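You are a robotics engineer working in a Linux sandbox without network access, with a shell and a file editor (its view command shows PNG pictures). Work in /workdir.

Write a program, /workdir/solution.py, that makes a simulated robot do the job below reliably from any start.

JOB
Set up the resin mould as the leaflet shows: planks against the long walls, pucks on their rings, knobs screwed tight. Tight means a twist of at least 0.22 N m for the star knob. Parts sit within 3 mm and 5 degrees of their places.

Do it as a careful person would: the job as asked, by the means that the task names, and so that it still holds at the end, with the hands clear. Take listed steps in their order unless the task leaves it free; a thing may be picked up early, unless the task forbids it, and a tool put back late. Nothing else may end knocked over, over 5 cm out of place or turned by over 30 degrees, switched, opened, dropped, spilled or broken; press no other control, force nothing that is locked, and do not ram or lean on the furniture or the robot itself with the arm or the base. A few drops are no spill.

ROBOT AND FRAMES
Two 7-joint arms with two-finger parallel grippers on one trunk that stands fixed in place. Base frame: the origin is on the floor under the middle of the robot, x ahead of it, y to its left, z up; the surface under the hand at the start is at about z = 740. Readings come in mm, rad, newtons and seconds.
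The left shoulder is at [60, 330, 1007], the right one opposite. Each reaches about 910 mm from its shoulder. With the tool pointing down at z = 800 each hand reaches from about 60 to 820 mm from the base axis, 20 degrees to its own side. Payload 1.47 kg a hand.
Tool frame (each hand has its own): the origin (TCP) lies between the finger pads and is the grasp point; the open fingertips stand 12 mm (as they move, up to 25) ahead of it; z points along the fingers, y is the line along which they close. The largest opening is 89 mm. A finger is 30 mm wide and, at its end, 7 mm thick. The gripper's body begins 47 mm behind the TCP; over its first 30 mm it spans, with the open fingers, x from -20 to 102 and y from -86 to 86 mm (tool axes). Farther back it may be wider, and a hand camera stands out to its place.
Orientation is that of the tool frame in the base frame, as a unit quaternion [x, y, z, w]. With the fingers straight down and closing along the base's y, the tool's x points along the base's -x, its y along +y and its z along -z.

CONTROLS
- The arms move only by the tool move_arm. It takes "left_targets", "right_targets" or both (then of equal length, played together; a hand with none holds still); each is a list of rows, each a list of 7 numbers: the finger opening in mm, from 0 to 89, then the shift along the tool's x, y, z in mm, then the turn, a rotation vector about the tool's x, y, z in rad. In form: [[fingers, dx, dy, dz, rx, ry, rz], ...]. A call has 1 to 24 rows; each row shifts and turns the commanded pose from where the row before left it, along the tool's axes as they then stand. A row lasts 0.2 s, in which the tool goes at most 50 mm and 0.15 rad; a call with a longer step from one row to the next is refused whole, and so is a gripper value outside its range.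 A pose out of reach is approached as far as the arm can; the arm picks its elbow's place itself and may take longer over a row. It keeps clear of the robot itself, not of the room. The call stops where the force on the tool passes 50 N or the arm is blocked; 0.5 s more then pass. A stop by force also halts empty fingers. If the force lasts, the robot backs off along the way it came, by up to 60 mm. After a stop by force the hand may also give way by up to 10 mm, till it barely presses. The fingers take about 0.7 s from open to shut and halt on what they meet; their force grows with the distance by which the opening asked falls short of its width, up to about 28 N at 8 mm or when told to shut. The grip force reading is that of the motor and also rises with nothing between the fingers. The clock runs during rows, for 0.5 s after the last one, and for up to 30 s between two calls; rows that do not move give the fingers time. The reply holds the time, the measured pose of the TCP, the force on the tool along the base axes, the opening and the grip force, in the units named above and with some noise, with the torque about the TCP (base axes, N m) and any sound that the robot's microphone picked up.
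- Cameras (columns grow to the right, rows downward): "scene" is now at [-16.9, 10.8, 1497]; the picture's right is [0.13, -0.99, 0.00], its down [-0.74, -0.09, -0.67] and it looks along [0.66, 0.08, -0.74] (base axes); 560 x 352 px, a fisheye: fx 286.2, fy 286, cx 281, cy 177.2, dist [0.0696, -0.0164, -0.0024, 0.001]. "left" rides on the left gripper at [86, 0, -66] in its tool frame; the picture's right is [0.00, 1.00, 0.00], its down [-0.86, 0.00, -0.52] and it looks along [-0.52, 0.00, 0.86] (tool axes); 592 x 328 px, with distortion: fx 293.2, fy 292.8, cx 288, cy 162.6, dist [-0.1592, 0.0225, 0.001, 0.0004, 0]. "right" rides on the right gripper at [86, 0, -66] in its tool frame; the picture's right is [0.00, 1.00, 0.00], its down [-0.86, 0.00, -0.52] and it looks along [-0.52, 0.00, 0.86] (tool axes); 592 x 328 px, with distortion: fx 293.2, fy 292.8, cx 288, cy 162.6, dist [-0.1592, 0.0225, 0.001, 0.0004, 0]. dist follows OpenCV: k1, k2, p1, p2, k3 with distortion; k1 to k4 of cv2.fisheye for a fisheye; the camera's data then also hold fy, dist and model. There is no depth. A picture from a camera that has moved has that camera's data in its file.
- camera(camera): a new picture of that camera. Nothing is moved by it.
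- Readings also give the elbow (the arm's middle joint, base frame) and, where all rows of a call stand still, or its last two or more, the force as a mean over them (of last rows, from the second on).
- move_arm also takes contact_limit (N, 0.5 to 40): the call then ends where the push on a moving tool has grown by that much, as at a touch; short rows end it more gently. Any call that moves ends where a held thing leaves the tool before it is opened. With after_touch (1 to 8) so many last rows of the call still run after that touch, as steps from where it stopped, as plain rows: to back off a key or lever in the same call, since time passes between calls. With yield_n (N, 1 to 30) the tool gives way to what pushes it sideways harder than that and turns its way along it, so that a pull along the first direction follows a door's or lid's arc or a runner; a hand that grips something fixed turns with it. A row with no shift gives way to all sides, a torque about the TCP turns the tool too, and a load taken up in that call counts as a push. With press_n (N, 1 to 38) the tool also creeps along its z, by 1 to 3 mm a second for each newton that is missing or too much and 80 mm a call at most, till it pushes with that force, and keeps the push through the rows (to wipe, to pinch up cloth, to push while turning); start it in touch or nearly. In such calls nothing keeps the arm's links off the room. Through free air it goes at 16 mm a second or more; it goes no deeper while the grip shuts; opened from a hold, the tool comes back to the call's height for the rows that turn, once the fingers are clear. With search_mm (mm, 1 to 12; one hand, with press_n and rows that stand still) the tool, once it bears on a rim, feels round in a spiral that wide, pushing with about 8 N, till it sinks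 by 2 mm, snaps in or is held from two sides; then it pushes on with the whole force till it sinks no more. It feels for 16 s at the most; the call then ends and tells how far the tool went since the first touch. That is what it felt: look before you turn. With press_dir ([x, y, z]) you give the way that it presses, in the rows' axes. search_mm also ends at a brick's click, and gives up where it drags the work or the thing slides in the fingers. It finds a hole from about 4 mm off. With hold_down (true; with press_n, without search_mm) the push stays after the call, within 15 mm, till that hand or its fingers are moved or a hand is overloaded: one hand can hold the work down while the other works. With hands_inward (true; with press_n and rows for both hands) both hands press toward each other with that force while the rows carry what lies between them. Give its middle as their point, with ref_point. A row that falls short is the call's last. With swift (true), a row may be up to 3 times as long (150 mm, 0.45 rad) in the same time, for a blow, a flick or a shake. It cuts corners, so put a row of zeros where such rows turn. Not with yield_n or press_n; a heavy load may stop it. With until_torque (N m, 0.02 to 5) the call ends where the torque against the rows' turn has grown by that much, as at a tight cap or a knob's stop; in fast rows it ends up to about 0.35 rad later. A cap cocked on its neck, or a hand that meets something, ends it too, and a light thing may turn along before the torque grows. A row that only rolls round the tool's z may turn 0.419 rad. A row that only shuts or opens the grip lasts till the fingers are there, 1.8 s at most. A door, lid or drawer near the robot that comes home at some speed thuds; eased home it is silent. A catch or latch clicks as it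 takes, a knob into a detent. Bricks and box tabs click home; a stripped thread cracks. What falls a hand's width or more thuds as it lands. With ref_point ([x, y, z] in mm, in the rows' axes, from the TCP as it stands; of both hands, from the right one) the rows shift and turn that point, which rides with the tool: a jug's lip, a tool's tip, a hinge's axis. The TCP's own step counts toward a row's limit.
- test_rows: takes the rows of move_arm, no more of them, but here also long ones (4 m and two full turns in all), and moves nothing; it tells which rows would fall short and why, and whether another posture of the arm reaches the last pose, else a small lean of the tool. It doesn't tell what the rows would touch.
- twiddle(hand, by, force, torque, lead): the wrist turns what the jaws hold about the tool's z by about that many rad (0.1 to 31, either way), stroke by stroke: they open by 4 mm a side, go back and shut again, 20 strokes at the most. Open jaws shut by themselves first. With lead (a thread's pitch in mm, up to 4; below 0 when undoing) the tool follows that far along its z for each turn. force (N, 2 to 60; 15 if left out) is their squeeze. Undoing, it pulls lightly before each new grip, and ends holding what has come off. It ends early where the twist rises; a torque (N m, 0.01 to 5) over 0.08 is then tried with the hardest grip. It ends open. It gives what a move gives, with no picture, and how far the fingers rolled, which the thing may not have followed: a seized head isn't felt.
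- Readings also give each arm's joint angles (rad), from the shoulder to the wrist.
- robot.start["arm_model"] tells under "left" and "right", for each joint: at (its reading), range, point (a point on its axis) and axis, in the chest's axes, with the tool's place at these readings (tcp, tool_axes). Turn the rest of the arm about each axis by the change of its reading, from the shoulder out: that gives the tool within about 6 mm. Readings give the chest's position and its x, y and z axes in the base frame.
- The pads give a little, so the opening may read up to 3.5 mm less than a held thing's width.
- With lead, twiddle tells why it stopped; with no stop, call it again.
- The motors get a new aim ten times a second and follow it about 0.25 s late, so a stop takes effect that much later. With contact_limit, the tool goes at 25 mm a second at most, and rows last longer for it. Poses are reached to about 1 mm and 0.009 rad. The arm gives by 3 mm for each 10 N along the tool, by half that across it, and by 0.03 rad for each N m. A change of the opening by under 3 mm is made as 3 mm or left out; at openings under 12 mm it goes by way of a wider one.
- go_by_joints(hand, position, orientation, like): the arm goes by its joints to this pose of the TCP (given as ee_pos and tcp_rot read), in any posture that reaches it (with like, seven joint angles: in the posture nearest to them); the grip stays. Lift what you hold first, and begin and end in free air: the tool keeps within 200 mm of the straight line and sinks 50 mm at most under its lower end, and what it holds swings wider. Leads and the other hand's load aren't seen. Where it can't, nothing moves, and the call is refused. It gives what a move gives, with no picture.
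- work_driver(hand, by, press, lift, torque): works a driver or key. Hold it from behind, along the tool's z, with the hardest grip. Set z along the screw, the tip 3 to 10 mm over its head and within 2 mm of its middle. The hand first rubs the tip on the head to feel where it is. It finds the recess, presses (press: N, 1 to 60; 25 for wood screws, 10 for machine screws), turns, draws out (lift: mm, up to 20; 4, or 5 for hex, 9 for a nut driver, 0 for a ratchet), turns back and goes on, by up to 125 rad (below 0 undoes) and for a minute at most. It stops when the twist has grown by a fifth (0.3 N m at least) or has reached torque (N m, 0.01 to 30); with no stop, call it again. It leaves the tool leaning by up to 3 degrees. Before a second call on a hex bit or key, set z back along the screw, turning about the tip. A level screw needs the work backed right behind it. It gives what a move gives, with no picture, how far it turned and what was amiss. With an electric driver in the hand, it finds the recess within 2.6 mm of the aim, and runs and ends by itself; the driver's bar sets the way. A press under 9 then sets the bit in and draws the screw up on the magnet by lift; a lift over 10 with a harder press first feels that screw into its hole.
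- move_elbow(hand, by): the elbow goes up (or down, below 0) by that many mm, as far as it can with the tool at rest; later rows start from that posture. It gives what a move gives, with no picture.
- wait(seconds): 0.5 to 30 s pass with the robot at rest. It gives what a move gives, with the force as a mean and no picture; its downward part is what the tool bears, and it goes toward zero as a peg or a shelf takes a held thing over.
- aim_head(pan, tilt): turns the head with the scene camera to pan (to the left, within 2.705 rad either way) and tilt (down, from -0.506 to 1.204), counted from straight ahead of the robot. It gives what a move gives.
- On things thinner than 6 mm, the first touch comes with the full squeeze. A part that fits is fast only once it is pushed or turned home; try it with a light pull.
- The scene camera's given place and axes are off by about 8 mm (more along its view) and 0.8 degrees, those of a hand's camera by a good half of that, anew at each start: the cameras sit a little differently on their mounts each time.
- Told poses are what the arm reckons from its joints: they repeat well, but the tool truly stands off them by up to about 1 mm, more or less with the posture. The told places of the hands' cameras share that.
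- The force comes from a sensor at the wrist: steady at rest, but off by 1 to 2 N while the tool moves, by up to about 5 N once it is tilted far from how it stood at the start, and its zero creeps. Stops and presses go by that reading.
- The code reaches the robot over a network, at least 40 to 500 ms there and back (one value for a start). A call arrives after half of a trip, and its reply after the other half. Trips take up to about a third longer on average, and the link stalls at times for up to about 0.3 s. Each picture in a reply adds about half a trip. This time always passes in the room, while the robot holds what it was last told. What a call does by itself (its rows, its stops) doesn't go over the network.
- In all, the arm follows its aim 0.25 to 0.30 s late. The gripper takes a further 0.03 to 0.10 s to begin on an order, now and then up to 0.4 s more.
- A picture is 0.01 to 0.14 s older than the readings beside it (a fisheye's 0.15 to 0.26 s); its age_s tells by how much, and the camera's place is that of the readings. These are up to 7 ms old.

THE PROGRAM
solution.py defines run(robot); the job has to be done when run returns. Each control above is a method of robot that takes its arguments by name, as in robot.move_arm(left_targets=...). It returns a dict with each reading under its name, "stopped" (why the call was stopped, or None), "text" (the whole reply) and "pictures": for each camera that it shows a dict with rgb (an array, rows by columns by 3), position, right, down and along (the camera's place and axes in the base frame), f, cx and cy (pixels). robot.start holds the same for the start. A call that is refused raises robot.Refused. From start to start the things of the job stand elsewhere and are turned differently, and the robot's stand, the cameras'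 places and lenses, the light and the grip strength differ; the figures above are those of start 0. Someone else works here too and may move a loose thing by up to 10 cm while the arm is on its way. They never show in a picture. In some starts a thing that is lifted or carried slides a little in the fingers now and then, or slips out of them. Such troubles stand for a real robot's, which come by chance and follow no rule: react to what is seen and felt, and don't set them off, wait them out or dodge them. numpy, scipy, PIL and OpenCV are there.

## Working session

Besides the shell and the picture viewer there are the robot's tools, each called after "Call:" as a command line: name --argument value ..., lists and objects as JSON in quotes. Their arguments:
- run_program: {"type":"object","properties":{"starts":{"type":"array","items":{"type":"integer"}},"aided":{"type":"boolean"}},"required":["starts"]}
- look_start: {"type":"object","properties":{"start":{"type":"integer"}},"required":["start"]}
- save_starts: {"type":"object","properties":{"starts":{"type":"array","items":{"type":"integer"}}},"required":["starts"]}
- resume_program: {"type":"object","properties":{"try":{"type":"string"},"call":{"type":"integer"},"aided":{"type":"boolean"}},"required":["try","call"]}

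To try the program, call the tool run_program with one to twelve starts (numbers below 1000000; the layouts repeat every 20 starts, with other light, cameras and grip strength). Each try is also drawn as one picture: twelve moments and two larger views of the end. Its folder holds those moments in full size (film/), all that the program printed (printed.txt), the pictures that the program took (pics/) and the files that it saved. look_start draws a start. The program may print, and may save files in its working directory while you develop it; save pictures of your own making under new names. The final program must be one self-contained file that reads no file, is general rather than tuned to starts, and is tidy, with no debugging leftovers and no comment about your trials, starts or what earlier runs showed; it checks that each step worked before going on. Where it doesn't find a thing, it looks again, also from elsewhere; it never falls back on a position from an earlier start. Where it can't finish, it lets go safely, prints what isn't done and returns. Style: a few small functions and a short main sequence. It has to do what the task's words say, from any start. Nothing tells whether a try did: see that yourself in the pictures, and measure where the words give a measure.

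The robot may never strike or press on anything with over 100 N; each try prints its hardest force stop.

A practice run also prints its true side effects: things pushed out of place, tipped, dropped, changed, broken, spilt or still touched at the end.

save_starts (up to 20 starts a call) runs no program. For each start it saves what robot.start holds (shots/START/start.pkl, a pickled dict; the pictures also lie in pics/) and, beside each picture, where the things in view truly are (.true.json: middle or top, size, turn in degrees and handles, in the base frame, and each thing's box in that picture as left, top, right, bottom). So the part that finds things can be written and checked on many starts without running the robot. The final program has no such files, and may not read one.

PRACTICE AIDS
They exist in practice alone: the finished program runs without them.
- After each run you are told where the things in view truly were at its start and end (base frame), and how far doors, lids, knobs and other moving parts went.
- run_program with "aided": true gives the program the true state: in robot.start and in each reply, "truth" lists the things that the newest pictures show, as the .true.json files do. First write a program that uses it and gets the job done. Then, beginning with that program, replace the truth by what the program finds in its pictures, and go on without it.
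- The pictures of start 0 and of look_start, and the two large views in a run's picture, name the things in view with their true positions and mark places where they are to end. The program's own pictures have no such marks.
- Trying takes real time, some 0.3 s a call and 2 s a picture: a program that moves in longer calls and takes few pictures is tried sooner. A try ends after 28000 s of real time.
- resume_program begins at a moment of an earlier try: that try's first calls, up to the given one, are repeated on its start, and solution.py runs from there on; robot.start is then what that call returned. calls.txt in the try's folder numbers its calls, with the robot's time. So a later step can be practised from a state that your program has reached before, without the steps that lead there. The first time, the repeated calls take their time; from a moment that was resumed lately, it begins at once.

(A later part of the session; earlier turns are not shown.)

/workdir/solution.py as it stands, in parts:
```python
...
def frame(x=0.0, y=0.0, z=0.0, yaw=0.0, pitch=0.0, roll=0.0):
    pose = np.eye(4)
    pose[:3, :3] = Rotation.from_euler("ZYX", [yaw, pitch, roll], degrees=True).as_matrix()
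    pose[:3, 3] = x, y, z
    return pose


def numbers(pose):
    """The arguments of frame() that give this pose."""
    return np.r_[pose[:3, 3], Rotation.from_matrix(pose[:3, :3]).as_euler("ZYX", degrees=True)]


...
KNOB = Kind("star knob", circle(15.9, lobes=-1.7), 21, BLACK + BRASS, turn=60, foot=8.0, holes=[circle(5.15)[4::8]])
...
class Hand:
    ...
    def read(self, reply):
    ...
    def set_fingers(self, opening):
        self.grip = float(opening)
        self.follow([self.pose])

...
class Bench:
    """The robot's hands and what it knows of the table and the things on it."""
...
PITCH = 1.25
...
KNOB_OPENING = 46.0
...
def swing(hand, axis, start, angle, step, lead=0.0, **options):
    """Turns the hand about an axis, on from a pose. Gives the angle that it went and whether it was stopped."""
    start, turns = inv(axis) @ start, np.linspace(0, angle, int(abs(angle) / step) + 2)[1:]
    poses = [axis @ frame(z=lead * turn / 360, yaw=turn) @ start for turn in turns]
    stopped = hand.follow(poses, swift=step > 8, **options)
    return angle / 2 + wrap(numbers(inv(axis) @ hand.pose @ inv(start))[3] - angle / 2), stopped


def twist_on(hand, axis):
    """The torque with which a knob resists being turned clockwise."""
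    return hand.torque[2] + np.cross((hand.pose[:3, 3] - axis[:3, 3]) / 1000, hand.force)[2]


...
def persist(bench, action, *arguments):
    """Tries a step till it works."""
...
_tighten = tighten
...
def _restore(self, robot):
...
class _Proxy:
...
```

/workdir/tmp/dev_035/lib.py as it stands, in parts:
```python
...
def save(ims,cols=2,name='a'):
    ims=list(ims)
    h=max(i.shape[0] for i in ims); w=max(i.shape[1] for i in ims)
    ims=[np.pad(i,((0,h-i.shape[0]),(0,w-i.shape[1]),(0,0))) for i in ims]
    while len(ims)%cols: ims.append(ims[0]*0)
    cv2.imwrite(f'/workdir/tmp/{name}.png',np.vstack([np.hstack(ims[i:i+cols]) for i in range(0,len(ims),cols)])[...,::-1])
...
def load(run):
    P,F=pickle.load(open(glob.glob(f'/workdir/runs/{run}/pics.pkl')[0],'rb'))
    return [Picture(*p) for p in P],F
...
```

```bash
cd /workdir && python3 - <<'E'
import pickle,glob,numpy as np
for d in ['runs/034_start184','runs/034_start191']:
    T=pickle.load(open(d+'/truth.pkl','rb'))
    print(d,len(T)); last=None
    for n,t in T:
        K=sorted([(u['name'][:4],int(u['centre'][0]),int(u['centre'][1]),int(u['centre'][2]),int(u['foot_top_z'][0]),int(u['foot_top_z'][1]),u['tilt']) for u in t if ('knob' in u['name'] and 810<u['centre'][2]<835) or ('bar' in u['name'] and 795<u['centre'][2]<810)])
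        s=[(k[0],)+k[3:] for k in K]
        if K and s!=last: print('  ',n,K); last=s
    print({u['name']:(u['size'],u['centre'][2],u['foot_top_z']) for u in T[-1][1]})
    print({u['name']:(u['size'],u['centre'][2],u['foot_top_z']) for u in T[0][1]})
E
awk '/^STEP 14/,/turned/' runs/034_start184/log.txt | cut -c1-170 | tail -12; awk '/^STEP 16/,/turned/' runs/034_start184/log.txt | cut -c1-170 | tail -12
```

```text
runs/034_start184 115
   78 [('clam', 592, 28, 802, 794, 809, 0)]
   83 [('clam', 581, -108, 802, 795, 809, 0), ('clam', 592, 28, 802, 794, 809, 0)]
   88 [('clam', 581, -106, 802, 794, 809, 0), ('clam', 592, 29, 802, 794, 809, 0), ('star', 696, 20, 819, 809, 830, 0)]
   93 [('clam', 582, -106, 802, 794, 809, 0), ('clam', 592, 29, 802, 794, 809, 0), ('star', 685, -115, 819, 809, 830, 0), ('star', 696, 21, 819, 809, 830, 0)]
   98 [('clam', 581, -105, 802, 794, 809, 0), ('clam', 592, 30, 802, 794, 809, 0), ('star', 486, 38, 820, 809, 830, 0), ('star', 685, -115, 819, 809, 830, 0), ('star', 696, 21, 819, 809, 830, 0)]
   103 [('clam', 581, -105, 802, 794, 809, 0), ('clam', 592, 30, 802, 794, 809, 0), ('star', 476, -97, 820, 809, 830, 0), ('star', 487, 38, 820, 809, 830, 0), ('star', 685, -114, 819, 809, 830, 0), ('star', 696, 22, 819, 809, 830, 0)]
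   104 [('clam', 581, -105, 802, 794, 809, 0), ('clam', 592, 30, 802, 794, 809, 0), ('star', 487, 38, 820, 809, 830, 0), ('star', 685, -114, 819, 809, 830, 0), ('star', 696, 22, 819, 809, 830, 0)]
   106 [('clam', 581, -105, 802, 794, 809, 0), ('clam', 592, 30, 802, 794, 809, 0), ('star', 476, -97, 820, 809, 830, 0), ('star', 487, 38, 820, 809, 830, 0), ('star', 685, -114, 819, 809, 830, 0), ('star', 696, 22, 819, 809, 830, 0)]
   107 [('clam', 581, -105, 802, 794, 809, 0), ('clam', 592, 31, 802, 794, 809, 0), ('star', 486, 38, 820, 809, 830, 0), ('star', 685, -114, 819, 809, 830, 0), ('star', 696, 21, 819, 808, 829, 0)]
   108 [('clam', 581, -105, 802, 794, 809, 0), ('clam', 592, 31, 802, 794, 809, 0), ('star', 475, -97, 820, 809, 830, 0), ('star', 486, 38, 820, 809, 830, 0), ('star', 685, -114, 819, 808, 829, 0), ('star', 696, 22, 819, 808, 829, 0)]
   109 [('clam', 581, -105, 802, 794, 809, 0), ('clam', 592, 31, 802, 794, 809, 0), ('star', 475, -97, 820, 809, 830, 0), ('star', 486, 39, 819, 809, 830, 0), ('star', 684, -114, 819, 808, 829, 0), ('star', 695, 22, 819, 808, 829, 0)]
   110 [('clam', 580, -104, 802, 794, 809, 0), ('clam', 591, 31, 802, 794, 809, 0), ('star', 474, -96, 819, 809, 830, 0), ('star', 486, 40, 819, 809, 830, 0), ('star', 683, -114, 819, 808, 829, 0), ('star', 695, 22, 819, 808, 829, 0)]
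   111 [('clam', 580, -104, 802, 794, 809, 0), ('clam', 591, 31, 802, 794, 809, 0), ('star', 486, 40, 819, 809, 830, 0), ('star', 683, -114, 819, 808, 829, 0), ('star', 695, 22, 819, 808, 829, 0)]
{'long mould wall': ([288.0, 12.0, 42.0], 773.0, [752.0, 794.0]), 'short mould wall': ([147.0, 12.0, 42.0], 773.0, [752.0, 794.0]), 'clamp bar': ([244.0, 28.0, 14.0], 802.0, [794.0, 809.0]), 'pale oak plank': ([238.0, 52.0, 20.0], 768.0, [758.0, 778.0]), 'dark oak plank': ([238.0, 52.0, 20.0], 768.0, [758.0, 778.0]), 'bow tie': ([28.0, 72.0, 16.0], 778.0, [770.0, 786.0]), 'pressure puck': ([28.0, 28.0, 17.0], 786.0, [778.0, 795.0]), 'star knob': ([37.0, 32.0, 21.0], 819.0, [808.0, 829.0])}
{'long mould wall': ([288.0, 12.0, 42.0], 761.0, [740.0, 782.0]), 'short mould wall': ([147.0, 12.0, 42.0], 761.0, [740.0, 782.0]), 'clamp bar': ([244.0, 28.0, 14.0], 747.0, [740.0, 754.0]), 'pale oak plank': ([238.0, 52.0, 20.0], 750.0, [740.0, 760.0]), 'dark oak plank': ([238.0, 52.0, 20.0], 750.0, [740.0, 760.0]), 'bow tie': ([28.0, 72.0, 16.0], 748.0, [740.0, 756.0]), 'pressure puck': ([28.0, 28.0, 17.0], 748.0, [740.0, 757.0]), 'star knob': ([37.0, 32.0, 21.0], 750.0, [740.0, 761.0])}
runs/034_start191 112
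   75 [('clam', 648, 24, 802, 794, 809, 0)]
   80 [('clam', 634, -111, 802, 795, 809, 0), ('clam', 648, 24, 802, 794, 809, 0)]
   90 [('clam', 634, -111, 802, 795, 809, 0), ('clam', 648, 23, 802, 794, 809, 0), ('star', 737, -123, 819, 809, 830, 0)]
   95 [('clam', 634, -111, 802, 794, 809, 0), ('clam', 648, 23, 802, 794, 809, 0), ('star', 543, 35, 820, 809, 830, 0), ('star', 737, -123, 819, 809, 830, 0)]
   97 [('clam', 634, -111, 802, 794, 809, 0), ('clam', 648, 23, 802, 794, 809, 0), ('star', 543, 35, 820, 809, 830, 0), ('star', 737, -123, 819, 809, 830, 0), ('star', 752, 12, 819, 809, 830, 0)]
   100 [('clam', 634, -111, 802, 794, 809, 0), ('clam', 648, 23, 802, 794, 809, 0), ('star', 528, -101, 820, 809, 830, 0), ('star', 543, 35, 820, 809, 830, 0), ('star', 737, -123, 819, 809, 830, 0), ('star', 752, 12, 819, 809, 830, 0)]
   101 [('clam', 634, -111, 802, 794, 809, 0), ('clam', 648, 23, 802, 794, 809, 0), ('star', 528, -101, 820, 809, 830, 0), ('star', 543, 35, 820, 809, 830, 0), ('star', 737, -123, 819, 809, 830, 0)]
   105 [('clam', 633, -111, 802, 794, 809, 0), ('clam', 647, 24, 802, 794, 809, 0), ('star', 528, -100, 820, 809, 830, 0), ('star', 543, 35, 820, 809, 830, 0), ('star', 737, -123, 819, 808, 829, 0), ('star', 752, 12, 819, 808, 829, 0)]
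   106 [('clam', 633, -111, 802, 794, 809, 0), ('clam', 647, 24, 802, 794, 809, 0), ('star', 528, -101, 820, 809, 830, 0), ('star', 543, 35, 819, 809, 830, 0), ('star', 737, -123, 819, 808, 829, 0), ('star', 752, 12, 819, 808, 829, 0)]
   107 [('clam', 633, -111, 802, 794, 809, 0), ('clam', 647, 24, 802, 794, 809, 0), ('star', 528, -101, 819, 809, 830, 0), ('star', 542, 34, 819, 809, 830, 0), ('star', 737, -123, 819, 808, 829, 0), ('star', 751, 12, 819, 808, 829, 0)]
   109 [('clam', 633, -111, 802, 794, 809, 0), ('clam', 647, 24, 802, 794, 809, 0), ('star', 528, -101, 819, 809, 830, 0), ('star', 542, 34, 819, 809, 830, 0), ('star', 737, -123, 819, 808, 829, 0)]
   110 [('clam', 633, -111, 802, 794, 809, 0), ('clam', 647, 24, 802, 794, 809, 0), ('star', 528, -101, 819, 809, 830, 0), ('star', 542, 34, 819, 809, 830, 0), ('star', 737, -123, 819, 808, 829, 0), ('star', 751, 12, 819, 808, 829, 0)]
{'long mould wall': ([288.0, 12.0, 42.0], 773.0, [752.0, 794.0]), 'short mould wall': ([147.0, 12.0, 42.0], 773.0, [752.0, 794.0]), 'clamp bar': ([244.0, 28.0, 14.0], 802.0, [794.0, 809.0]), 'pale oak plank': ([238.0, 52.0, 20.0], 768.0, [758.0, 778.0]), 'dark oak plank': ([238.0, 52.0, 20.0], 768.0, [758.0, 778.0]), 'bow tie': ([28.0, 72.0, 16.0], 778.0, [770.0, 786.0]), 'pressure puck': ([28.0, 28.0, 17.0], 786.0, [778.0, 795.0]), 'star knob': ([37.0, 32.0, 21.0], 819.0, [808.0, 829.0])}
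{'long mould wall': ([288.0, 12.0, 42.0], 761.0, [740.0, 782.0]), 'short mould wall': ([147.0, 12.0, 42.0], 761.0, [740.0, 782.0]), 'clamp bar': ([244.0, 28.0, 14.0], 747.0, [740.0, 754.0]), 'pale oak plank': ([238.0, 52.0, 20.0], 750.0, [740.0, 760.0]), 'dark oak plank': ([238.0, 52.0, 20.0], 750.0, [740.0, 760.0]), 'bow tie': ([28.0, 72.0, 16.0], 748.0, [740.0, 756.0]), 'pressure puck': ([28.0, 28.0, 17.0], 748.0, [740.0, 757.0]), 'star knob': ([37.0, 32.0, 21.0], 750.0, [740.0, 761.0])}
  491 l 2 [102.4  69.  119.6 -20.  -10.   -0. ] err [-0.6  0.  -0.2 -0.2 -0.   0.2] F [-0.2 -0.3 -0.5] T [ 5. -3.  1.] w 31.9  
  492 l 4 [102.4  69.  109.6 -20.  -10.   -0. ] err [ 0.1 -0.9  4.1 -0.1 -0.3  0. ] F [-0.4 -0.4 -0.1] T [ 9. -7.  2.] w 31.9 stopped in row 4 (left ha 
  493 l 17 [102.4  69.  112.5 -20.1 -10.3   0. ] err [-0.4 -0.3 -0.7  0.   0.1 -0.1] F [-0.4 -3.1 -1. ] T [ 2. -4.  2.] w 31.9  
  494 l 1 [102.4  69.  109.6 -20.  -10.   -0. ] err [-0.5 -0.7 -0.2  0.4  0.5  0.1] F [ 0.4 -3.7 -0.7] T [ 2. -8.  1.] w 31.9 stopped in row 1 (left ha 
  495 l 3 [102.4  69.  104.6 -20.  -10.   -0. ] err [-0.5 -0.7  4.8  0.   0.4  0.1] F [ 0.3 -3.6 -0.7] T [ 4. -7.  1.] w 31.9 stopped in row 3 (left ha 
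  496 l 1 [102.   68.3 109.4 -20.   -9.6   0.1] err [ 0.8  2.7  0.5 -0.1 -0.4  0.2] F [-0.4 -0.8 -0.4] T [14. -5.  3.] w 46.4  
  497 l 3 [105.   68.   99.6 -20.    0.    0. ] err [-0.9 -0.4 -0.2  0.  -0.1 -0.4] F [-0.7 -0.5 -0.9] T [  9. -11.   1.] w 46.4  
  498 l 6 [105.   68.   99.6 100.    0.    0. ] err [ 0.9 -0.4  0.6  0.2 -0.1  0.1] F [-0.4 -0.4 -0.6] T [ 9. -8.  2.] w 46.4  
  499 l 1 [105.9  67.6 100.2 100.2  -0.1   0.1] err [-0.9 -0.5 -0.5 -0.2 -0.1  0.2] F [-3.1 -0.6  0.4] T [11. -3.  2.] w 31.5  
  500 l 14 [ 105.8   68.2   98.8 -160.1   -0.2    0.3] err [-2.  -0.3 -0.4 -0.4 -0.1 -0.1] F [-6.8 -0.6  0.5] T [15. 10.  4.] w 31.5  
  501 l 1 [ 103.8   67.9   98.4 -160.4   -0.3    0.2] err [-0.   0.   0.1 -0.1 -0.1 -0. ] F [-0.4 -0.5 -0.4] T [ 9. -7.  0.] w 46.0  
turned 260 of 260 False
  623 l 2 [-104.9   68.   116.8  -40.     0.3   -0. ] err [-0.3  0.1 -0.3 -0.3  0.  -0.1] F [-1.2 -0.6 -1.2] T [  8. -17.   1.] w 31.9  
  624 l 4 [-104.9   68.   106.8  -40.     0.3   -0. ] err [ 0.1  0.2  3.4  0.2  0.  -0.1] F [-1.6  0.1 -0.3] T [ -1. -15.   0.] w 31.9 stopped in row 4 (left ha 
  625 l 17 [-104.9   68.   109.   -39.8    0.3   -0.1] err [-0.2 -0.7 -0.3  0.   0.   0. ] F [-1.8  0.5 -0.9] T [  3. -12.   1.] w 31.9  
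  626 l 1 [-104.9   68.   106.8  -40.     0.3   -0. ] err [-0.5 -0.5 -0.2  0.2 -0.  -0.2] F [-1.7 -1.9 -2.5] T [-5. -6. -1.] w 31.9 stopped in row 1 (left ha 
  627 l 3 [-104.9   68.   101.8  -40.     0.3   -0. ] err [-0.5 -0.5  4.8  0.2 -0.  -0.2] F [-2.  -0.7 -1.1] T [-1. -9. -1.] w 31.9 stopped in row 3 (left ha 
  628 l 1 [-105.4   67.6  106.6  -39.8    0.3   -0.2] err [ 1.2  0.3  0.5 -0.5  0.   0.6] F [-1.1 -0.3 -0.7] T [  6. -17.   0.] w 46.0  
  629 l 2 [-105.    68.    99.6  -40.     0.     0. ] err [-0.7  0.1 -0.3  0.2 -0.1  0. ] F [-1.1 -0.1 -0.2] T [  3. -17.   2.] w 46.0  
  630 l 6 [-105.    68.    99.6   80.     0.     0. ] err [ 0.2  0.4 -0.3  0.1  0.1  0.1] F [-0.7  0.4 -0.7] T [ -4. -11.   1.] w 46.0  
  631 l 1 [-104.8   68.4   99.3   80.1    0.1    0.1] err [-0.2 -0.2  0.1 -0.2  0.  -0. ] F [-0.7  0.2 -0.9] T [-1. -9.  2.] w 31.9  
  632 l 13 [-105.2   68.    98.5 -170.1    0.1    0.1] err [-1.  -0.7 -0.4 -0.1  0.  -0.2] F [-2.9 -1.6 -0.6] T [  3. -12.   4.] w 31.9  
  633 l 1 [-106.2   67.3   98.1 -170.2    0.1   -0.1] err [1.7 0.2 0.1 0.  0.  0. ] F [-0.9 -0.3 -0.5] T [  6. -15.   1.] w 46.0  
turned 250 of 250 False
```

Call:
look_start --start 313

```text
time_s: 0.0
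left_ee_pos: [454.7, 273.2, 1005.5]
left_tcp_rot: [-0.001, 1.0, 0.0, 0.0]
left_ft_force: [0.0, 0.0, 0.0]
left_torque: [0.0, 0.0, 0.0]
left_opening: 88.8
left_gripper_force: 0.2
left_joint angles: [1.328, -0.538, -0.988, 2.176, -0.457, 1.311, -2.601]
left_elbow: [73.0, 462.1, 1273.9]
right_ee_pos: [447.6, -118.2, 1005.7]
right_tcp_rot: [0.0, 1.0, 0.0, 0.0]
right_ft_force: [0.0, 0.0, 0.0]
right_torque: [0.0, 0.0, 0.0]
right_opening: 88.8
right_gripper_force: 0.0
right_joint angles: [0.637, -0.117, -0.131, 2.056, -0.016, 1.201, -2.627]
right_elbow: [78.0, -325.0, 1303.9]
chest position: [0.0, -0.0, 1007.1]
chest axes: [[1.0, 0.0, 0.0], [0.0, 1.0, 0.0], [0.0, 0.0, 1.0]]
head pan, tilt: [-0.326, 1.004]
pictures: runs/047_start313/pics/000_scene.png, runs/047_start313/pics/000_right.png, runs/047_start313/pics/000_left.png
```

```bash
cd /workdir && python3 -c "
from PIL import Image
im=Image.open('runs/047_start313/pics/000_scene.png'); print(im.size); im.resize((im.width*2,im.height*2),Image.LANCZOS).save('tmp/v313.png')"; ls runs/047_start313/ runs/047_start313/pics; grep -n "TRUE\|^STEP" runs/034_start184/log.txt | tail -5; sed -n 1,200p dev/p2*.py | grep -n -i "knob\|stud\|PLANK" | head -30
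```

```text
(560, 352)
runs/047_start313/:
pics

runs/047_start313/pics:
000_left.json
000_left.png
000_right.json
000_right.png
000_scene.json
000_scene.png
896:TRUE star knob [474.0, -96.0, 819.0] -84.0 tilt 0 rel [-106.  -69.   79.]
941:TRUE clamp bar [591.0, 32.0, 802.0] -5.0 tilt 0 rel [ 1. 67. 62.]
942:TRUE pressure puck [540.0, 37.0, 786.0] -23.0 tilt 0 rel [-50.  68.  46.]
943:TRUE pressure puck [641.0, 28.0, 786.0] -151.0 tilt 0 rel [51. 67. 46.]
944:TRUE pressure puck [629.0, -108.0, 786.0] -34.0 tilt 0 rel [ 50. -70.  46.]
```

View /workdir/tmp/v313.png

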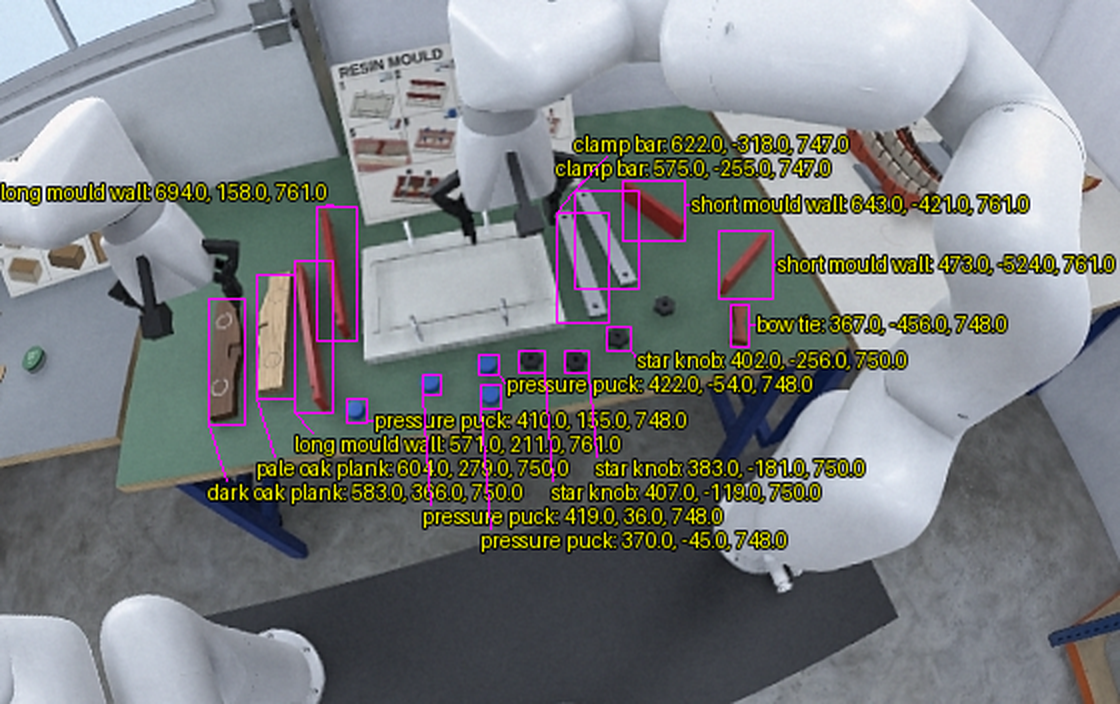

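```bash
cd /workdir && ls -t tmp | grep -i "leaf\|manual\|sheet" | head; ls runs | head -20; grep -n "leaflet\|LEAFLET" dev/p*.py | head -20
```

```text
002_start1
003_start0
004_start0
005_start0
006_start0
007_start0
008_start15
008_start2
008_start3
008_start4
008_start6
009_start0
010_start0
010_start4
011_start0
011_start4
012_start4
013_start0
013_start4
014_start10
dev/p1_geometry.py:1:"""Sets up the resin mould: walls, planks, bow tie, pucks, clamp bars and star knobs, in the leaflet's order.
dev/p1_geometry.py:142:LEAFLET = Kind("leaflet", rectangle(420, 30), 0, WHITE)
dev/p1_geometry.py:202:        return level and other.kind is not LEAFLET and self.covers(other.pose[:2, 3])
dev/p1_geometry.py:215:        if self.kind is LEAFLET:
dev/p2_vision.py:246:        if part.kind in (BASE, LEAFLET) and self.pictures[0].hand is None:
dev/p5_bench.py:5:STOCK = {LONG_WALL: 2, SHORT_WALL: 2, PALE_PLANK: 1, DARK_PLANK: 1, BAR: 2, LEAFLET: 1, BOW_TIE: 1, PUCK: 4, KNOB: 4}
dev/p5_bench.py:29:        """Takes a hand from one raised pose to another, in reach and off the leaflet. Tells whether it arrived."""
dev/p5_bench.py:30:        leaflet, boxes = boxes_of(p for p in self.loose if p.kind is LEAFLET), np.array([*hand_boxes(89), *load])
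dev/p5_bench.py:38:            room = min(gap(p @ boxes, leaflet) for p in poses) if leaflet else np.inf
dev/p6_steps.py:42:        if other is not part and other.kind is not LEAFLET and gap(other.boxes(), part.boxes()) < 40:
```

```bash
cd /workdir && ls tmp | head -80; ls runs/035_start312/pics | head -12; ls runs/035_start312/pics | wc -l; ls runs/003_start0/pics | head -30
```

```text
a.png
b.png
bb.py
c.png
cal.pkl
cases.py
col0.pkl
col1.pkl
dev_020
dev_024b
dev_026
dev_030
dev_032
dev_035
e.py
e1.py
e2.py
e3.py
e4.py
e5.py
e6.py
e7.py
ev035.py
kc.py
keep.pkl
knobcol.pkl
known15.pkl
known2.pkl
known3.pkl
known4.pkl
known6.pkl
lay.pkl
m.py
m0.png
m10.png
m2.py
pk.py
pk2.py
pk3.py
respot.py
side.py
slot.py
slot2.py
slot3.py
slotcases.pkl
solution_035.py
t.py
t1.py
t2.py
t3.py
tw.py
tw2.py
tw3.py
v313.png
000_left.json
000_left.png
000_right.json
000_right.png
000_scene.json
000_scene.png
011_scene.json
011_scene.png
016_left.json
016_left.png
020_left.json
020_left.png
236
000_left.json
000_left.png
000_right.json
000_right.png
000_scene.json
000_scene.png
002_right.json
002_right.png
005_right.json
005_right.png
007_right.json
007_right.png
010_right.json
010_right.png
014_right.json
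014_right.png
016_right.json
016_right.png
019_right.json
019_right.png
021_right.json
021_right.png
024_right.json
024_right.png
026_left.json
026_left.png
029_left.json
029_left.png
031_left.json
031_left.png
```

```bash
cd /workdir && ls runs | grep -E "^00[0-2]"; ls runs/002_start1/pics; ls *.png *.py 2>/dev/null; python3 - <<'E'
from PIL import Image
import glob
fs=sorted(glob.glob('runs/002_start1/pics/*.png'))[:20]
W=Image.new('RGB',(4*400,((len(fs)+3)//4)*230))
for i,f in enumerate(fs): W.paste(Image.open(f).resize((400,225)),(i%4*400,i//4*230))
W.save('tmp/a.png'); print([f[-14:] for f in fs])
E
```

```text
002_start1
000_left.json
000_left.png
000_right.json
000_right.png
000_scene.json
000_scene.png
solution.py
['s/000_left.png', '/000_right.png', '/000_scene.png']
```

View /workdir/tmp/a.png

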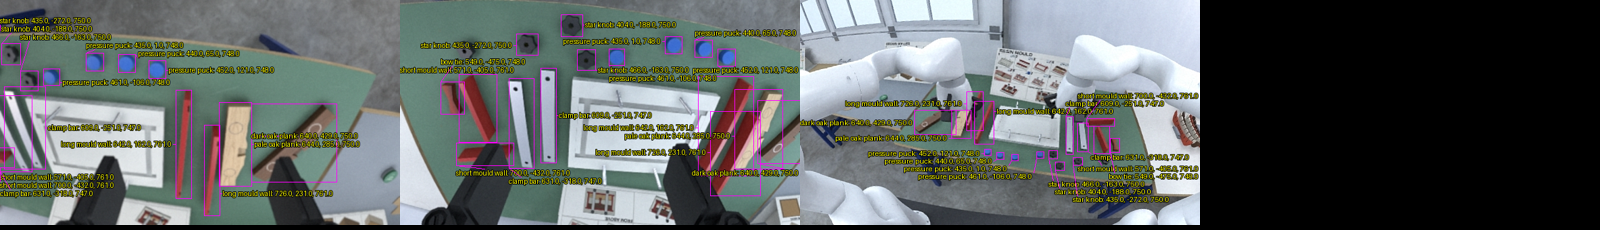

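```bash
cd /workdir && python3 - <<'E'
from PIL import Image
import glob
fs=sorted(glob.glob('runs/003_start0/pics/*.png'))[3:]+sorted(glob.glob('runs/004_start0/pics/*.png'))[3:]
fs=fs[:24]
W=Image.new('RGB',(4*400,((len(fs)+3)//4)*230))
for i,f in enumerate(fs): W.paste(Image.open(f).resize((400,225)),(i%4*400,i//4*230))
W.save('tmp/a.png'); print([f[5:8]+f[-14:] for f in fs])
E
```

```text
['003/002_right.png', '003/005_right.png', '003/007_right.png', '003/010_right.png', '003/014_right.png', '003/016_right.png', '003/019_right.png', '003/021_right.png', '003/024_right.png', '003s/026_left.png', '003s/029_left.png', '003s/031_left.png', '004/005_right.png']
```

View /workdir/tmp/a.png

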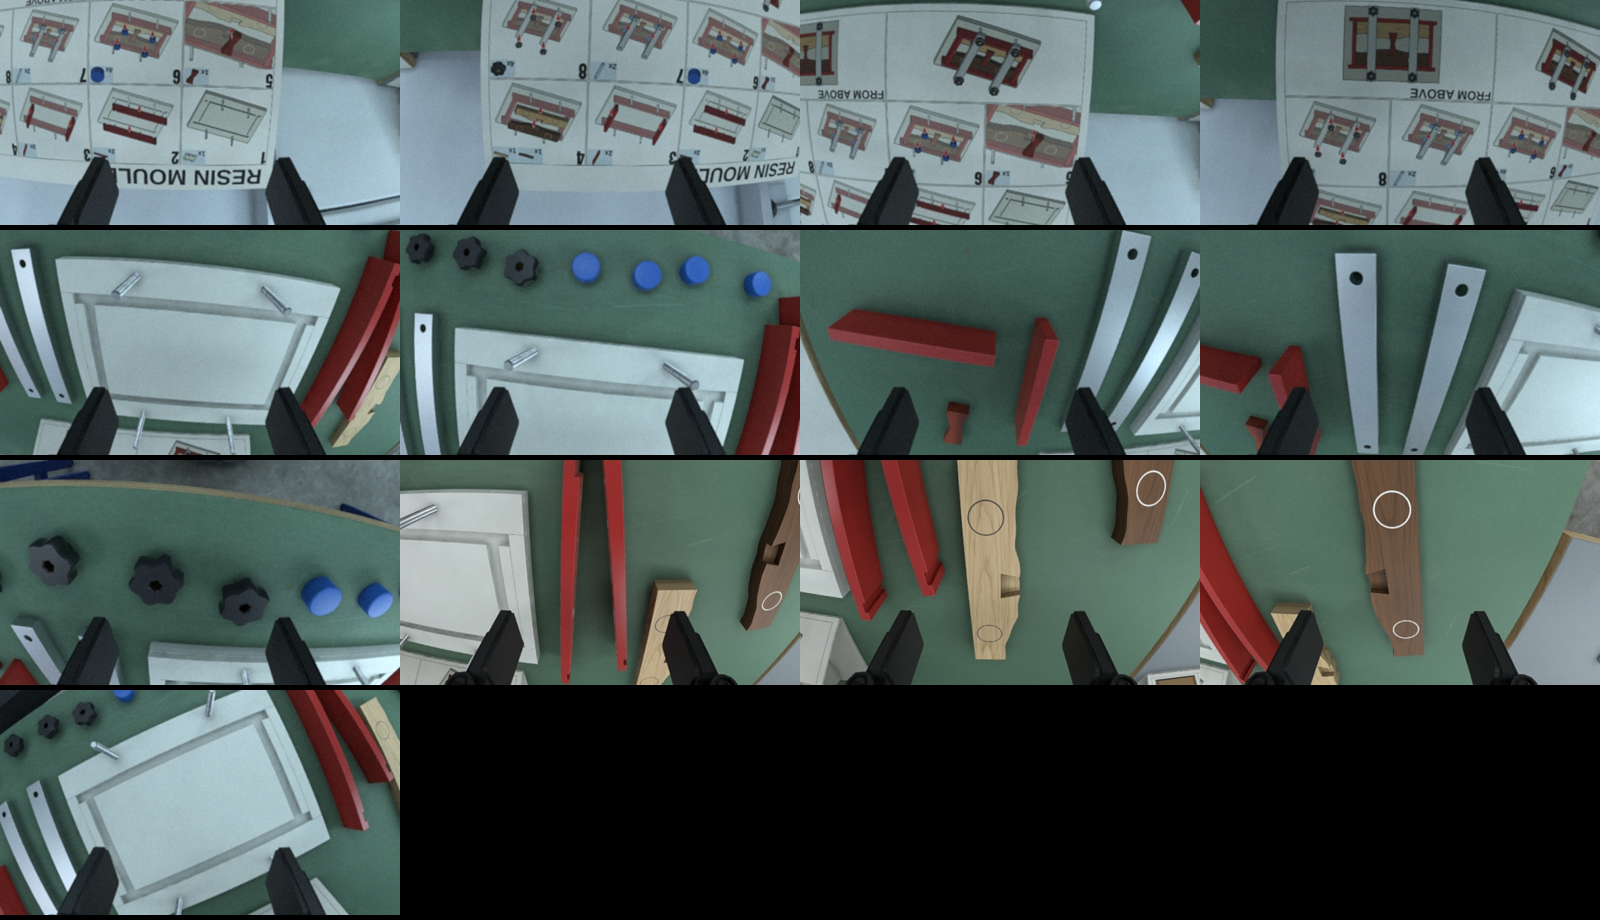

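```bash
cd /workdir && ls dev; grep -l _RESUME dev/*; cat dev/resume.py 2>/dev/null | head -30; grep -n "^STEP 1[4-8]" runs/034_start184/log.txt; diff <(sed -n 1,1546p runs/034_start184/solution.py) <(cat dev/p[0-9]_*.py) | grep -c '^[<>]'
```

```text
base0.py
build.sh
dbg.py
ev.py
lg.sh
lib.py
m1.py
m2.py
m3.py
m4.py
meas.py
p1_geometry.py
p2_vision.py
p3_hand.py
p4_plan.py
p5_bench.py
p6_steps.py
p7_fit.py
p8_knobs.py
p9_job.py
rep.sh
resume.sh
sub.py
t1.py
t10.py
t11.py
t12.py
t13.py
t14.py
t15.py
t16.py
t17.py
t18.py
t19.py
t2.py
t20.py
t21.py
t22.py
t23.py
t24.py
t25.py
t26.py
t27.py
t28.py
t29.py
t3.py
t30.py
t4.py
t5.py
t6.py
t7.py
t8.py
t9.py
x313.py
x_pic.pkl
x_tcp.pkl
xdrop.py
xelbow.py
xfall.py
xj.py
xk.py
xm.py
xroll.py
xstrip.py
xtight.py
dev/dbg.py
dev/resume.sh
488:STEP 14 star knob [105.  68.] call 473 base [586.3 -38.7  -4.6]
565:STEP 15 star knob [105. -68.] call 538 base [586.7 -38.5  -4.7]
641:STEP 16 star knob [-105.   68.] call 604 base [586.7 -37.9  -4.3]
716:STEP 17 star knob [-105.  -68.] call 669 base [585.9 -36.6  -4.5]
798:STEP 18 tighten [ 105.    68.  -139.6] call 741 base [586.6 -35.7  -4.4]
12
```

```bash
cd /workdir && cat dev/resume.sh; cat dev/xstrip.py | head -30; cat dev/p7*.py | sed -n 1,140p
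```

```text
#!/bin/bash
# usage: resume.sh run step [call]
cd /workdir; dev/build.sh dbg
python3 - $1 $2 $3 <<'P'
import pickle,sys,glob,base64
s=list(pickle.load(open(glob.glob(f'/workdir/runs/{sys.argv[1]}*/states.pkl')[0],'rb'))[int(sys.argv[2])])
if len(sys.argv)>3: s[0]=int(sys.argv[3])
open('/workdir/solution.py','a').write('import base64\n_RESUME = pickle.loads(base64.b64decode(%r))\n'%base64.b64encode(pickle.dumps(s)))
print('resume at call',s[0])
P

def EXPERIMENT(bench):
    global TIGHT
    if abs(bench.base.pose[1, 3] + 141) < 15:
        TIGHT = 3.0
        log('EXPERIMENT')
        tighten(bench, bench.base.fitted[-1])


# ---------------------------------------------------------------- fitting a part

# For each kind: how high over its seat the close fit begins, the slant at which its end under the camera goes in
# first, how far short of its place and how deep that end goes in, and how far it then pushes on.
FITS = {LONG_WALL: (6, 2, 2.5, 5, 0.8), SHORT_WALL: (42, 4, 1.8, 7, 1.2), PALE_PLANK: (36, 2, 4, 6, 1.0),
        DARK_PLANK: (36, 2, 4, 6, 1.0), BOW_TIE: (8, 5, 0.8, 4, 0), BAR: (26, 2, 0, 5, 0), KNOB: (12, 0, 0, 5, 0),
        PUCK: (0, 0, 0, 0, 0)}


def circling(middle, radius, count=16):
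    """Poses that go round a pose in a widening circle and come back to it."""
    angles, radii = np.radians(np.arange(count) * 45), radius * np.linspace(0.5, 1, count)
    return [frame(r * np.cos(a), r * np.sin(a)) @ middle for r, a in zip(radii, angles)] + [middle]


def feel_in(hand, target, short):
    """Lowers a held part till it is little short of a pose, feeling round whenever it lands on a rim."""
    for radius in (1.3, 1.8, 2.5, None):
        stopped = hand.move(target, step=2.5, turn=0.6, contact_limit=2.5)
        height = hand.pose[2, 3] - target[2, 3]
        if not stopped or height < short:
            return True
        if radius:
            hand.follow(circling(frame(*target[:2, 3] - hand.pose[:2, 3], -1.2) @ hand.pose, radius))
    return False


def press_home(hand, target, short):
    """Presses a held part down to its seat, feeling round till it is little short of that."""
    if hand.pose[2, 3] > target[2, 3] + 10:
        hand.move(raised(target, 8), step=4, contact_limit=8)
    for radius in (0, 1.3, 2.0, 2.6):
        hand.press(circling(hand.pose, radius, 16 if radius else 8))
        if hand.pose[2, 3] < target[2, 3] + short:
            return
    if hand.pose[2, 3] > target[2, 3] + 4.5:
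        raise Trouble("the part doesn't go home")


def centre_on(hand, target, tolerance):
    """Shifts the hand sideways till it is near enough to a pose."""
    for _ in range(4):
        error = (target - hand.pose)[:2, 3]
        if norm(error) > tolerance:
            hand.move(frame(*error) @ hand.pose)


def fit_in(way):
    """Lowers a held part into its place, one end first."""
    kind = way.part.kind
    entry, slant, short, dip, push = FITS[kind]
    lead = way.goal @ frame(yaw=0 if way.grasp[0, 0] > 0 else 180) @ frame(kind.half[0])

    def at(x, z, pitch):
        return lead @ frame(x, 0, z, pitch=pitch) @ inv(lead) @ way.goal @ way.grasp

    hand = way.hand
    hand.move(at(-short, entry + 5, slant), step=20)
    if not feel_in(hand, at(-short, entry - dip, slant), max(dip - 3, 2.5)):
        raise Trouble(f"the {kind.name} doesn't go in")
    if kind is PUCK:
        centre_on(hand, at(0, 0, 0), 0.6)
    elif kind is not KNOB:
        hand.move(at(push, entry - dip, slant), step=1.5)
        feel_in(hand, at(push, entry - dip, 0), 1.2)
        hand.move(at(0, entry - dip, 0))
        press_home(hand, at(0, 0, 0), 4 if kind is BAR else 1)      # a bar that rubs on the pucks would shift them
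    if kind is BOW_TIE:     # its ends push both planks back against their walls
        hand.follow([at(x, 0.5, 0) for x in (0, 1.3, 1.3, -1.3, -1.3, 0)])


def push_to_wall(bench, hand, start, goal):
    """Pushes a plank against its wall with the closed fingertips at the middle of its live edge."""
    def effort(tips):
        slack = min(hand.slack(goal @ tips), hand.slack(hover(goal, tips)))
        return 2 * max(0, 20 - slack) + abs(numbers(inv(hand.pose) @ goal @ tips)[3]) / 18 - 40 * tips[2, 2]

    tips = min((frame(0, 33) @ fingertips(12.5, heading, tilt) for heading in (0, 180) for tilt in TILTS), key=effort)
    begin = goal @ frame(0, apply(inv(goal), start[:3, 3])[1] + 2.5)
    hand.grip = 0.0
    if not bench.travel(hand, hover(begin, tips)):
        raise Trouble("the hand doesn't get over the plank")
    hand.move(raised(begin, 14) @ tips, step=20)
    if not feel_in(hand, begin @ tips, 3):
        raise Trouble("the fingers don't get in beside the plank")
    hand.move(goal @ frame(0, -1.3) @ tips, step=2.5)
    hand.move(goal @ frame(0, 3) @ tips)
    hand.move(hover(goal @ frame(0, 3), tips), step=20)


def sits(bench, picture, part, place):
    """Whether a picture shows a part at its place. It is a trouble if it shows it there and not seated."""
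    part.pose = bench.base.pose @ place
    if not bench.track_base(picture):
        return False
    seated, obstacles = Part(part.kind, bench.base.pose @ place), bench.obstacles(but=part)
    if part.kind is KNOB:       # it turns freely on its stud
        seated.pose = seated.pose @ frame(yaw=numbers(inv(seated.pose) @ refine([picture], seated, obstacles).pose)[3])
    spread = np.array([1, 0.25, 3, 0.1, 1.5, 0.3] if part.kind in WALLS else [2, 2, 0.5, 1, 0.3, 0.3])
    part.pose, share, _ = align([picture], seated, spread, obstacles)
    if share < (0.35 if part.kind is KNOB else 0.45):
        return False
    error = numbers(inv(seated.pose) @ part.pose)
    height = error[2] + np.radians(abs(error[4])) * part.kind.half[0]
    if norm(error[:2]) > 2.4 or abs(error[3]) > 4 or height > 4.3 or is_reversed([picture], part, obstacles):
        raise Trouble(f"the {part.kind.name} is not seated")
    return True


def check(bench, hand, part, place):
    """Makes sure by sight that a part sits in its place. A wall is seen from the side, to tell its height."""
    if part.kind in WALLS:
        bench.travel(hand, frame(*-115 * unit(bench.base.pose[:2, :2] @ place[:2, 3]), 25) @ hand.pose)
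    for _ in range(3):
        if sits(bench, hand.look(), part, place):
            bench.loose.remove(part)
            turn = numbers(inv(bench.base.pose @ place) @ part.pose)[3] if part.kind is KNOB else 0
            bench.base.fitted.append(Part(part.kind, place @ frame(yaw=turn)))
            return
        bench.travel(hand, frame(*40 * unit(hand.shoulder - hand.pose[:3, 3])) @ hand.pose)
    raise Trouble(f"the {part.kind.name} is not seen in its place")


def right_wall(bench, wall):
    """Looks whether a long wall has been left leaning outward, and draws its top back in if so."""
    hand, obstacles = bench.hands[int(bench.base.pose[1, 3] < 0)], bench.obstacles(but=wall)
    for _ in range(3):
        bench.park(bench.other(hand))
        picture = bench.view(hand, (bench.base.pose @ wall.pose)[:3, 3], 90 * hand.sign, distance=280)
        if not bench.track_base(picture):
            raise Trouble("the base is not where it was")
        seated = Part(LONG_WALL, bench.base.pose @ wall.pose)
        pose = align([picture], seated, np.array([0.5, 0.5, 0.3, 0.1, 0.1, 5]), obstacles)[0]
        top = apply(pose - seated.pose, (0, 0, LONG_WALL.height)) * (1, 1, 0)
        if norm(top) < 3.5:
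            return
        way = plan_pull(bench.hands, Part(LONG_WALL, frame(*top) @ seated.pose), frame(*-1.2 * top), obstacles)
        if way:
```

```bash
cd /workdir && cat > dev/xr.py <<'E'


def run(robot):
    global stroke, screw
    p = _Proxy(robot); b = Bench.__new__(Bench); _restore(b, p)
    def show(hand):
        T = p.camera(camera=hand.side).get('truth', [])
        print('   ', [(t['name'][0], *map(int, t['centre']), *map(int, t['foot_top_z']), int(t['yaw']), t['tilt']) for t in T if ('knob' in t['name'] or 'bar' in t['name']) and t['centre'][2] > 790])
    real, sc = stroke, screw; cur = {}
    def counted(hand, axis, angle, step):
        r = real(hand, axis, angle, step); cur['run'].append((round(r[0]), r[1])); cur['hand'] = hand; return r
    def logged(hand, axis, angle, step):
        zero = twist_on(hand, axis); hand.set_fingers(0); turned = 0; done = False; out = []; cur['hand'] = hand
        while turned < angle - 1 and not done:
            if cur['t'] < 0.3:
                d = -swing(hand, axis, hand.pose, -min(angle - turned, 40), 2.5, PITCH, until_torque=0.3)[0]
            else:
                d = -swing(hand, axis, hand.pose, -4, 2.5, PITCH)[0]
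            turned += d; cur['total'] += d; cur['t'] = t = twist_on(hand, axis) - zero
            out.append('%.0f:%.0f' % (cur['total'], 100 * t)); cur['n'] += t > 0.4; done = t > cur['limit'] or cur['total'] > 800 or cur['n'] > 12
        print(hand.side, 'tilt', round(numbers(hand.pose)[4]), ' '.join(out))
        hand.set_fingers(KNOB_OPENING); return turned, done
    for (x, y), limit in (((-105, 68), 0.5), ((105, 68), 0.6), ((105, -68), 0.5), ((-105, -68), 0.6)):
        stroke, screw = counted, sc; cur.update(run=[], t=0, total=0, n=0, limit=limit)
        persist(b, do_step, KNOB, frame(x, y, 69)); print('knob', x, y, cur['run']); show(cur['hand'])
        stroke, screw = logged, lambda way, angle, *a: sc(way, 900, *a)
        _tighten(b, b.base.fitted[-1]); show(cur['hand'])
E
dev/resume.sh 034_start184 14; python3 - <<'E'
s=open('/workdir/solution.py').read()+open('/workdir/dev/xr.py').read()
open('/workdir/solution.py','w').write(s)
E
```

```text
1660 solution.py
resume at call 473
```

Call:
resume_program --try "034_start184" --call 473 --aided true

```text
start 184: the program crashed; ended at 6772 s after 3503 calls; force stops 0; side effects: mould knob is still touched; picture: runs/048_start184/film.png
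truly, at the start (base frame, mm): long mould wall middle [592.0, 162.0, 761.0], turned -6.0 degrees; short mould wall middle [551.0, -379.0, 761.0], turned 5.0 degrees; clamp bar middle [550.0, -254.0, 747.0], turned -4.0 degrees; long mould wall middle [637.0, 201.0, 761.0], turned 1.0 degrees; short mould wall middle [501.0, -529.0, 761.0], turned -16.0 degrees; clamp bar middle [559.0, -326.0, 747.0], turned 1.0 degrees; pale oak plank middle [541.0, 276.0, 750.0], turned -4.0 degrees; dark oak plank middle [610.0, 410.0, 750.0], turned -16.0 degrees; bow tie middle [408.0, -444.0, 748.0], turned -141.0 degrees; pressure puck middle [412.0, 137.0, 748.0], turned -76.0 degrees; pressure puck middle [411.0, 81.0, 748.0], turned -79.0 degrees; pressure puck middle [392.0, 7.0, 748.0], turned 161.0 degrees; pressure puck middle [388.0, -45.0, 748.0], turned 14.0 degrees; star knob middle [389.0, -106.0, 750.0], turned -93.0 degrees; star knob middle [359.0, -177.0, 750.0], turned -79.0 degrees; star knob middle [381.0, -276.0, 750.0], turned -58.0 degrees
truly, at the end (base frame, mm): long mould wall middle [468.0, -15.0, 773.0], turned -105.0 degrees; short mould wall middle [509.0, -156.0, 773.0], turned -15.0 degrees; clamp bar middle [525.0, -100.0, 803.0], turned -15.0 degrees; long mould wall middle [615.0, -55.0, 773.0], turned 75.0 degrees; short mould wall middle [574.0, 87.0, 773.0], turned 165.0 degrees; clamp bar middle [559.0, 31.0, 801.0], turned -15.0 degrees; pale oak plank middle [500.0, -24.0, 768.0], turned -106.0 degrees; dark oak plank middle [584.0, -45.0, 768.0], turned 75.0 degrees; bow tie middle [542.0, -34.0, 778.0], turned -104.0 degrees; pressure puck middle [478.0, -87.0, 786.0], turned -146.0 degrees; pressure puck middle [519.0, 44.0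, 786.0], turned -32.0 degrees; pressure puck middle [566.0, -111.0, 786.0], turned -44.0 degrees; star knob middle [458.0, 58.0, 818.0], turned -133.0 degrees; star knob middle [661.0, 4.0, 819.0], turned -21.0 degrees; star knob middle [625.0, -128.0, 818.0], turned -103.0 degrees; star knob middle [422.0, -73.0, 823.0], turned 13.0 degrees
7 408:-21 410:-18 415:-13 419:-16 429:-18 433:-13 437:-16 442:-11 456:-23 459:-19 463:-20 466:-20 469:-22 473:-17 488:-24 490:-20 493:-16 494:21 495:16
right tilt -2 496:-4 497:9 497:10 497:11 497:7 497:6 497:10 497:9 497:7 497:10 497:3 497:15 497:7 497:15 497:14 497:9 497:3 497:14 497:10 497:16 497:8 497:15 497:18 497:5 497:22 497:2 497:7 497:14 497:11 497:13 497:11 497:8 497:17 497:18 497:16 497:19 497:14 497:12 497:18 497:15 497:3 497:9 497:10 497:12 497:5 497:19 497:15 497:15 497:9 497:14 497:9 497:13 497:19 497:15 497:21 497:15 497:14 497:13 497:10 497:10 497:14 497:15 497:17 497:9 497:9 497:6 498:8 497:7 498:13 498:9 498:7 498:12 498:7 498:9 498:9 498:9 498:9 498:10 498:6 498:7 498:6 498:9 498:10 498:10 498:6 498:7 498:10 498:9 498:4 498:5 498:8 498:8 498:5 498:4 498:3 498:2 498:2 499:5 499:3 499:6 499:6 499:16 499:4 499:4 499:12 499:-1 500:-1 500:1 500:1 500:-4 500:-2 501:-2 503:-2 505:-3 508:-1 510:-3 512:2 523:2 562:5 602:11 642:13 682:21 723:25 735:33
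right tilt 0 739:-1 779:-0 819:1
    [('c', 528, -101, 806, 792, 820, -15, 3), ('c', 562, 30, 801, 794, 809, -14, 0), ('s', 460, 56, 818, 808, 829, -134, 0), ('s', 663, 4, 819, 808, 830, -22, 0), ('s', 629, -128, 818, 807, 828, -102, 0)]
17 the star knob is stuck
17 the star knob is not where it was seen
17 the star knob doesn't go in
17 the star knob is not seated
17 the star knob is stuck
17 the star knob is stuck
17 the star knob is stuck
17 the star knob is stuck
17 the star knob is stuck
17 the star knob is stuck
17 the star knob is stuck
17 the star knob is stuck
Traceback (most recent call last):
  File "solution.py", line 1687, in run
    persist(b, do_step, KNOB, frame(x, y, 69)); print('knob', x, y, cur['run']); show(cur['hand'])
    ~~~~~~~^^^^^^^^^^^^^^^^^^^^^^^^^^^^^^^^^^^
  File "solution.py", line 1526, in persist
    return action(bench, *arguments)
  File "solution.py", line 1585, in do_step
    return _step(bench, kind, place, *a)
  File "solution.py", line 1463, in do_step
    way = fetch(bench, kind, goals_for(kind, bench.base.pose @ place))
  File "solution.py", line 1452, in fetch
    pick_up(bench, way)
    ~~~~~~~^^^^^^^^^^^^
  File "solution.py", line 1096, in pick_up
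    raise Trouble(f"the {part.kind.name} is stuck")
<run_path>.Trouble: the star knob is stuck
```

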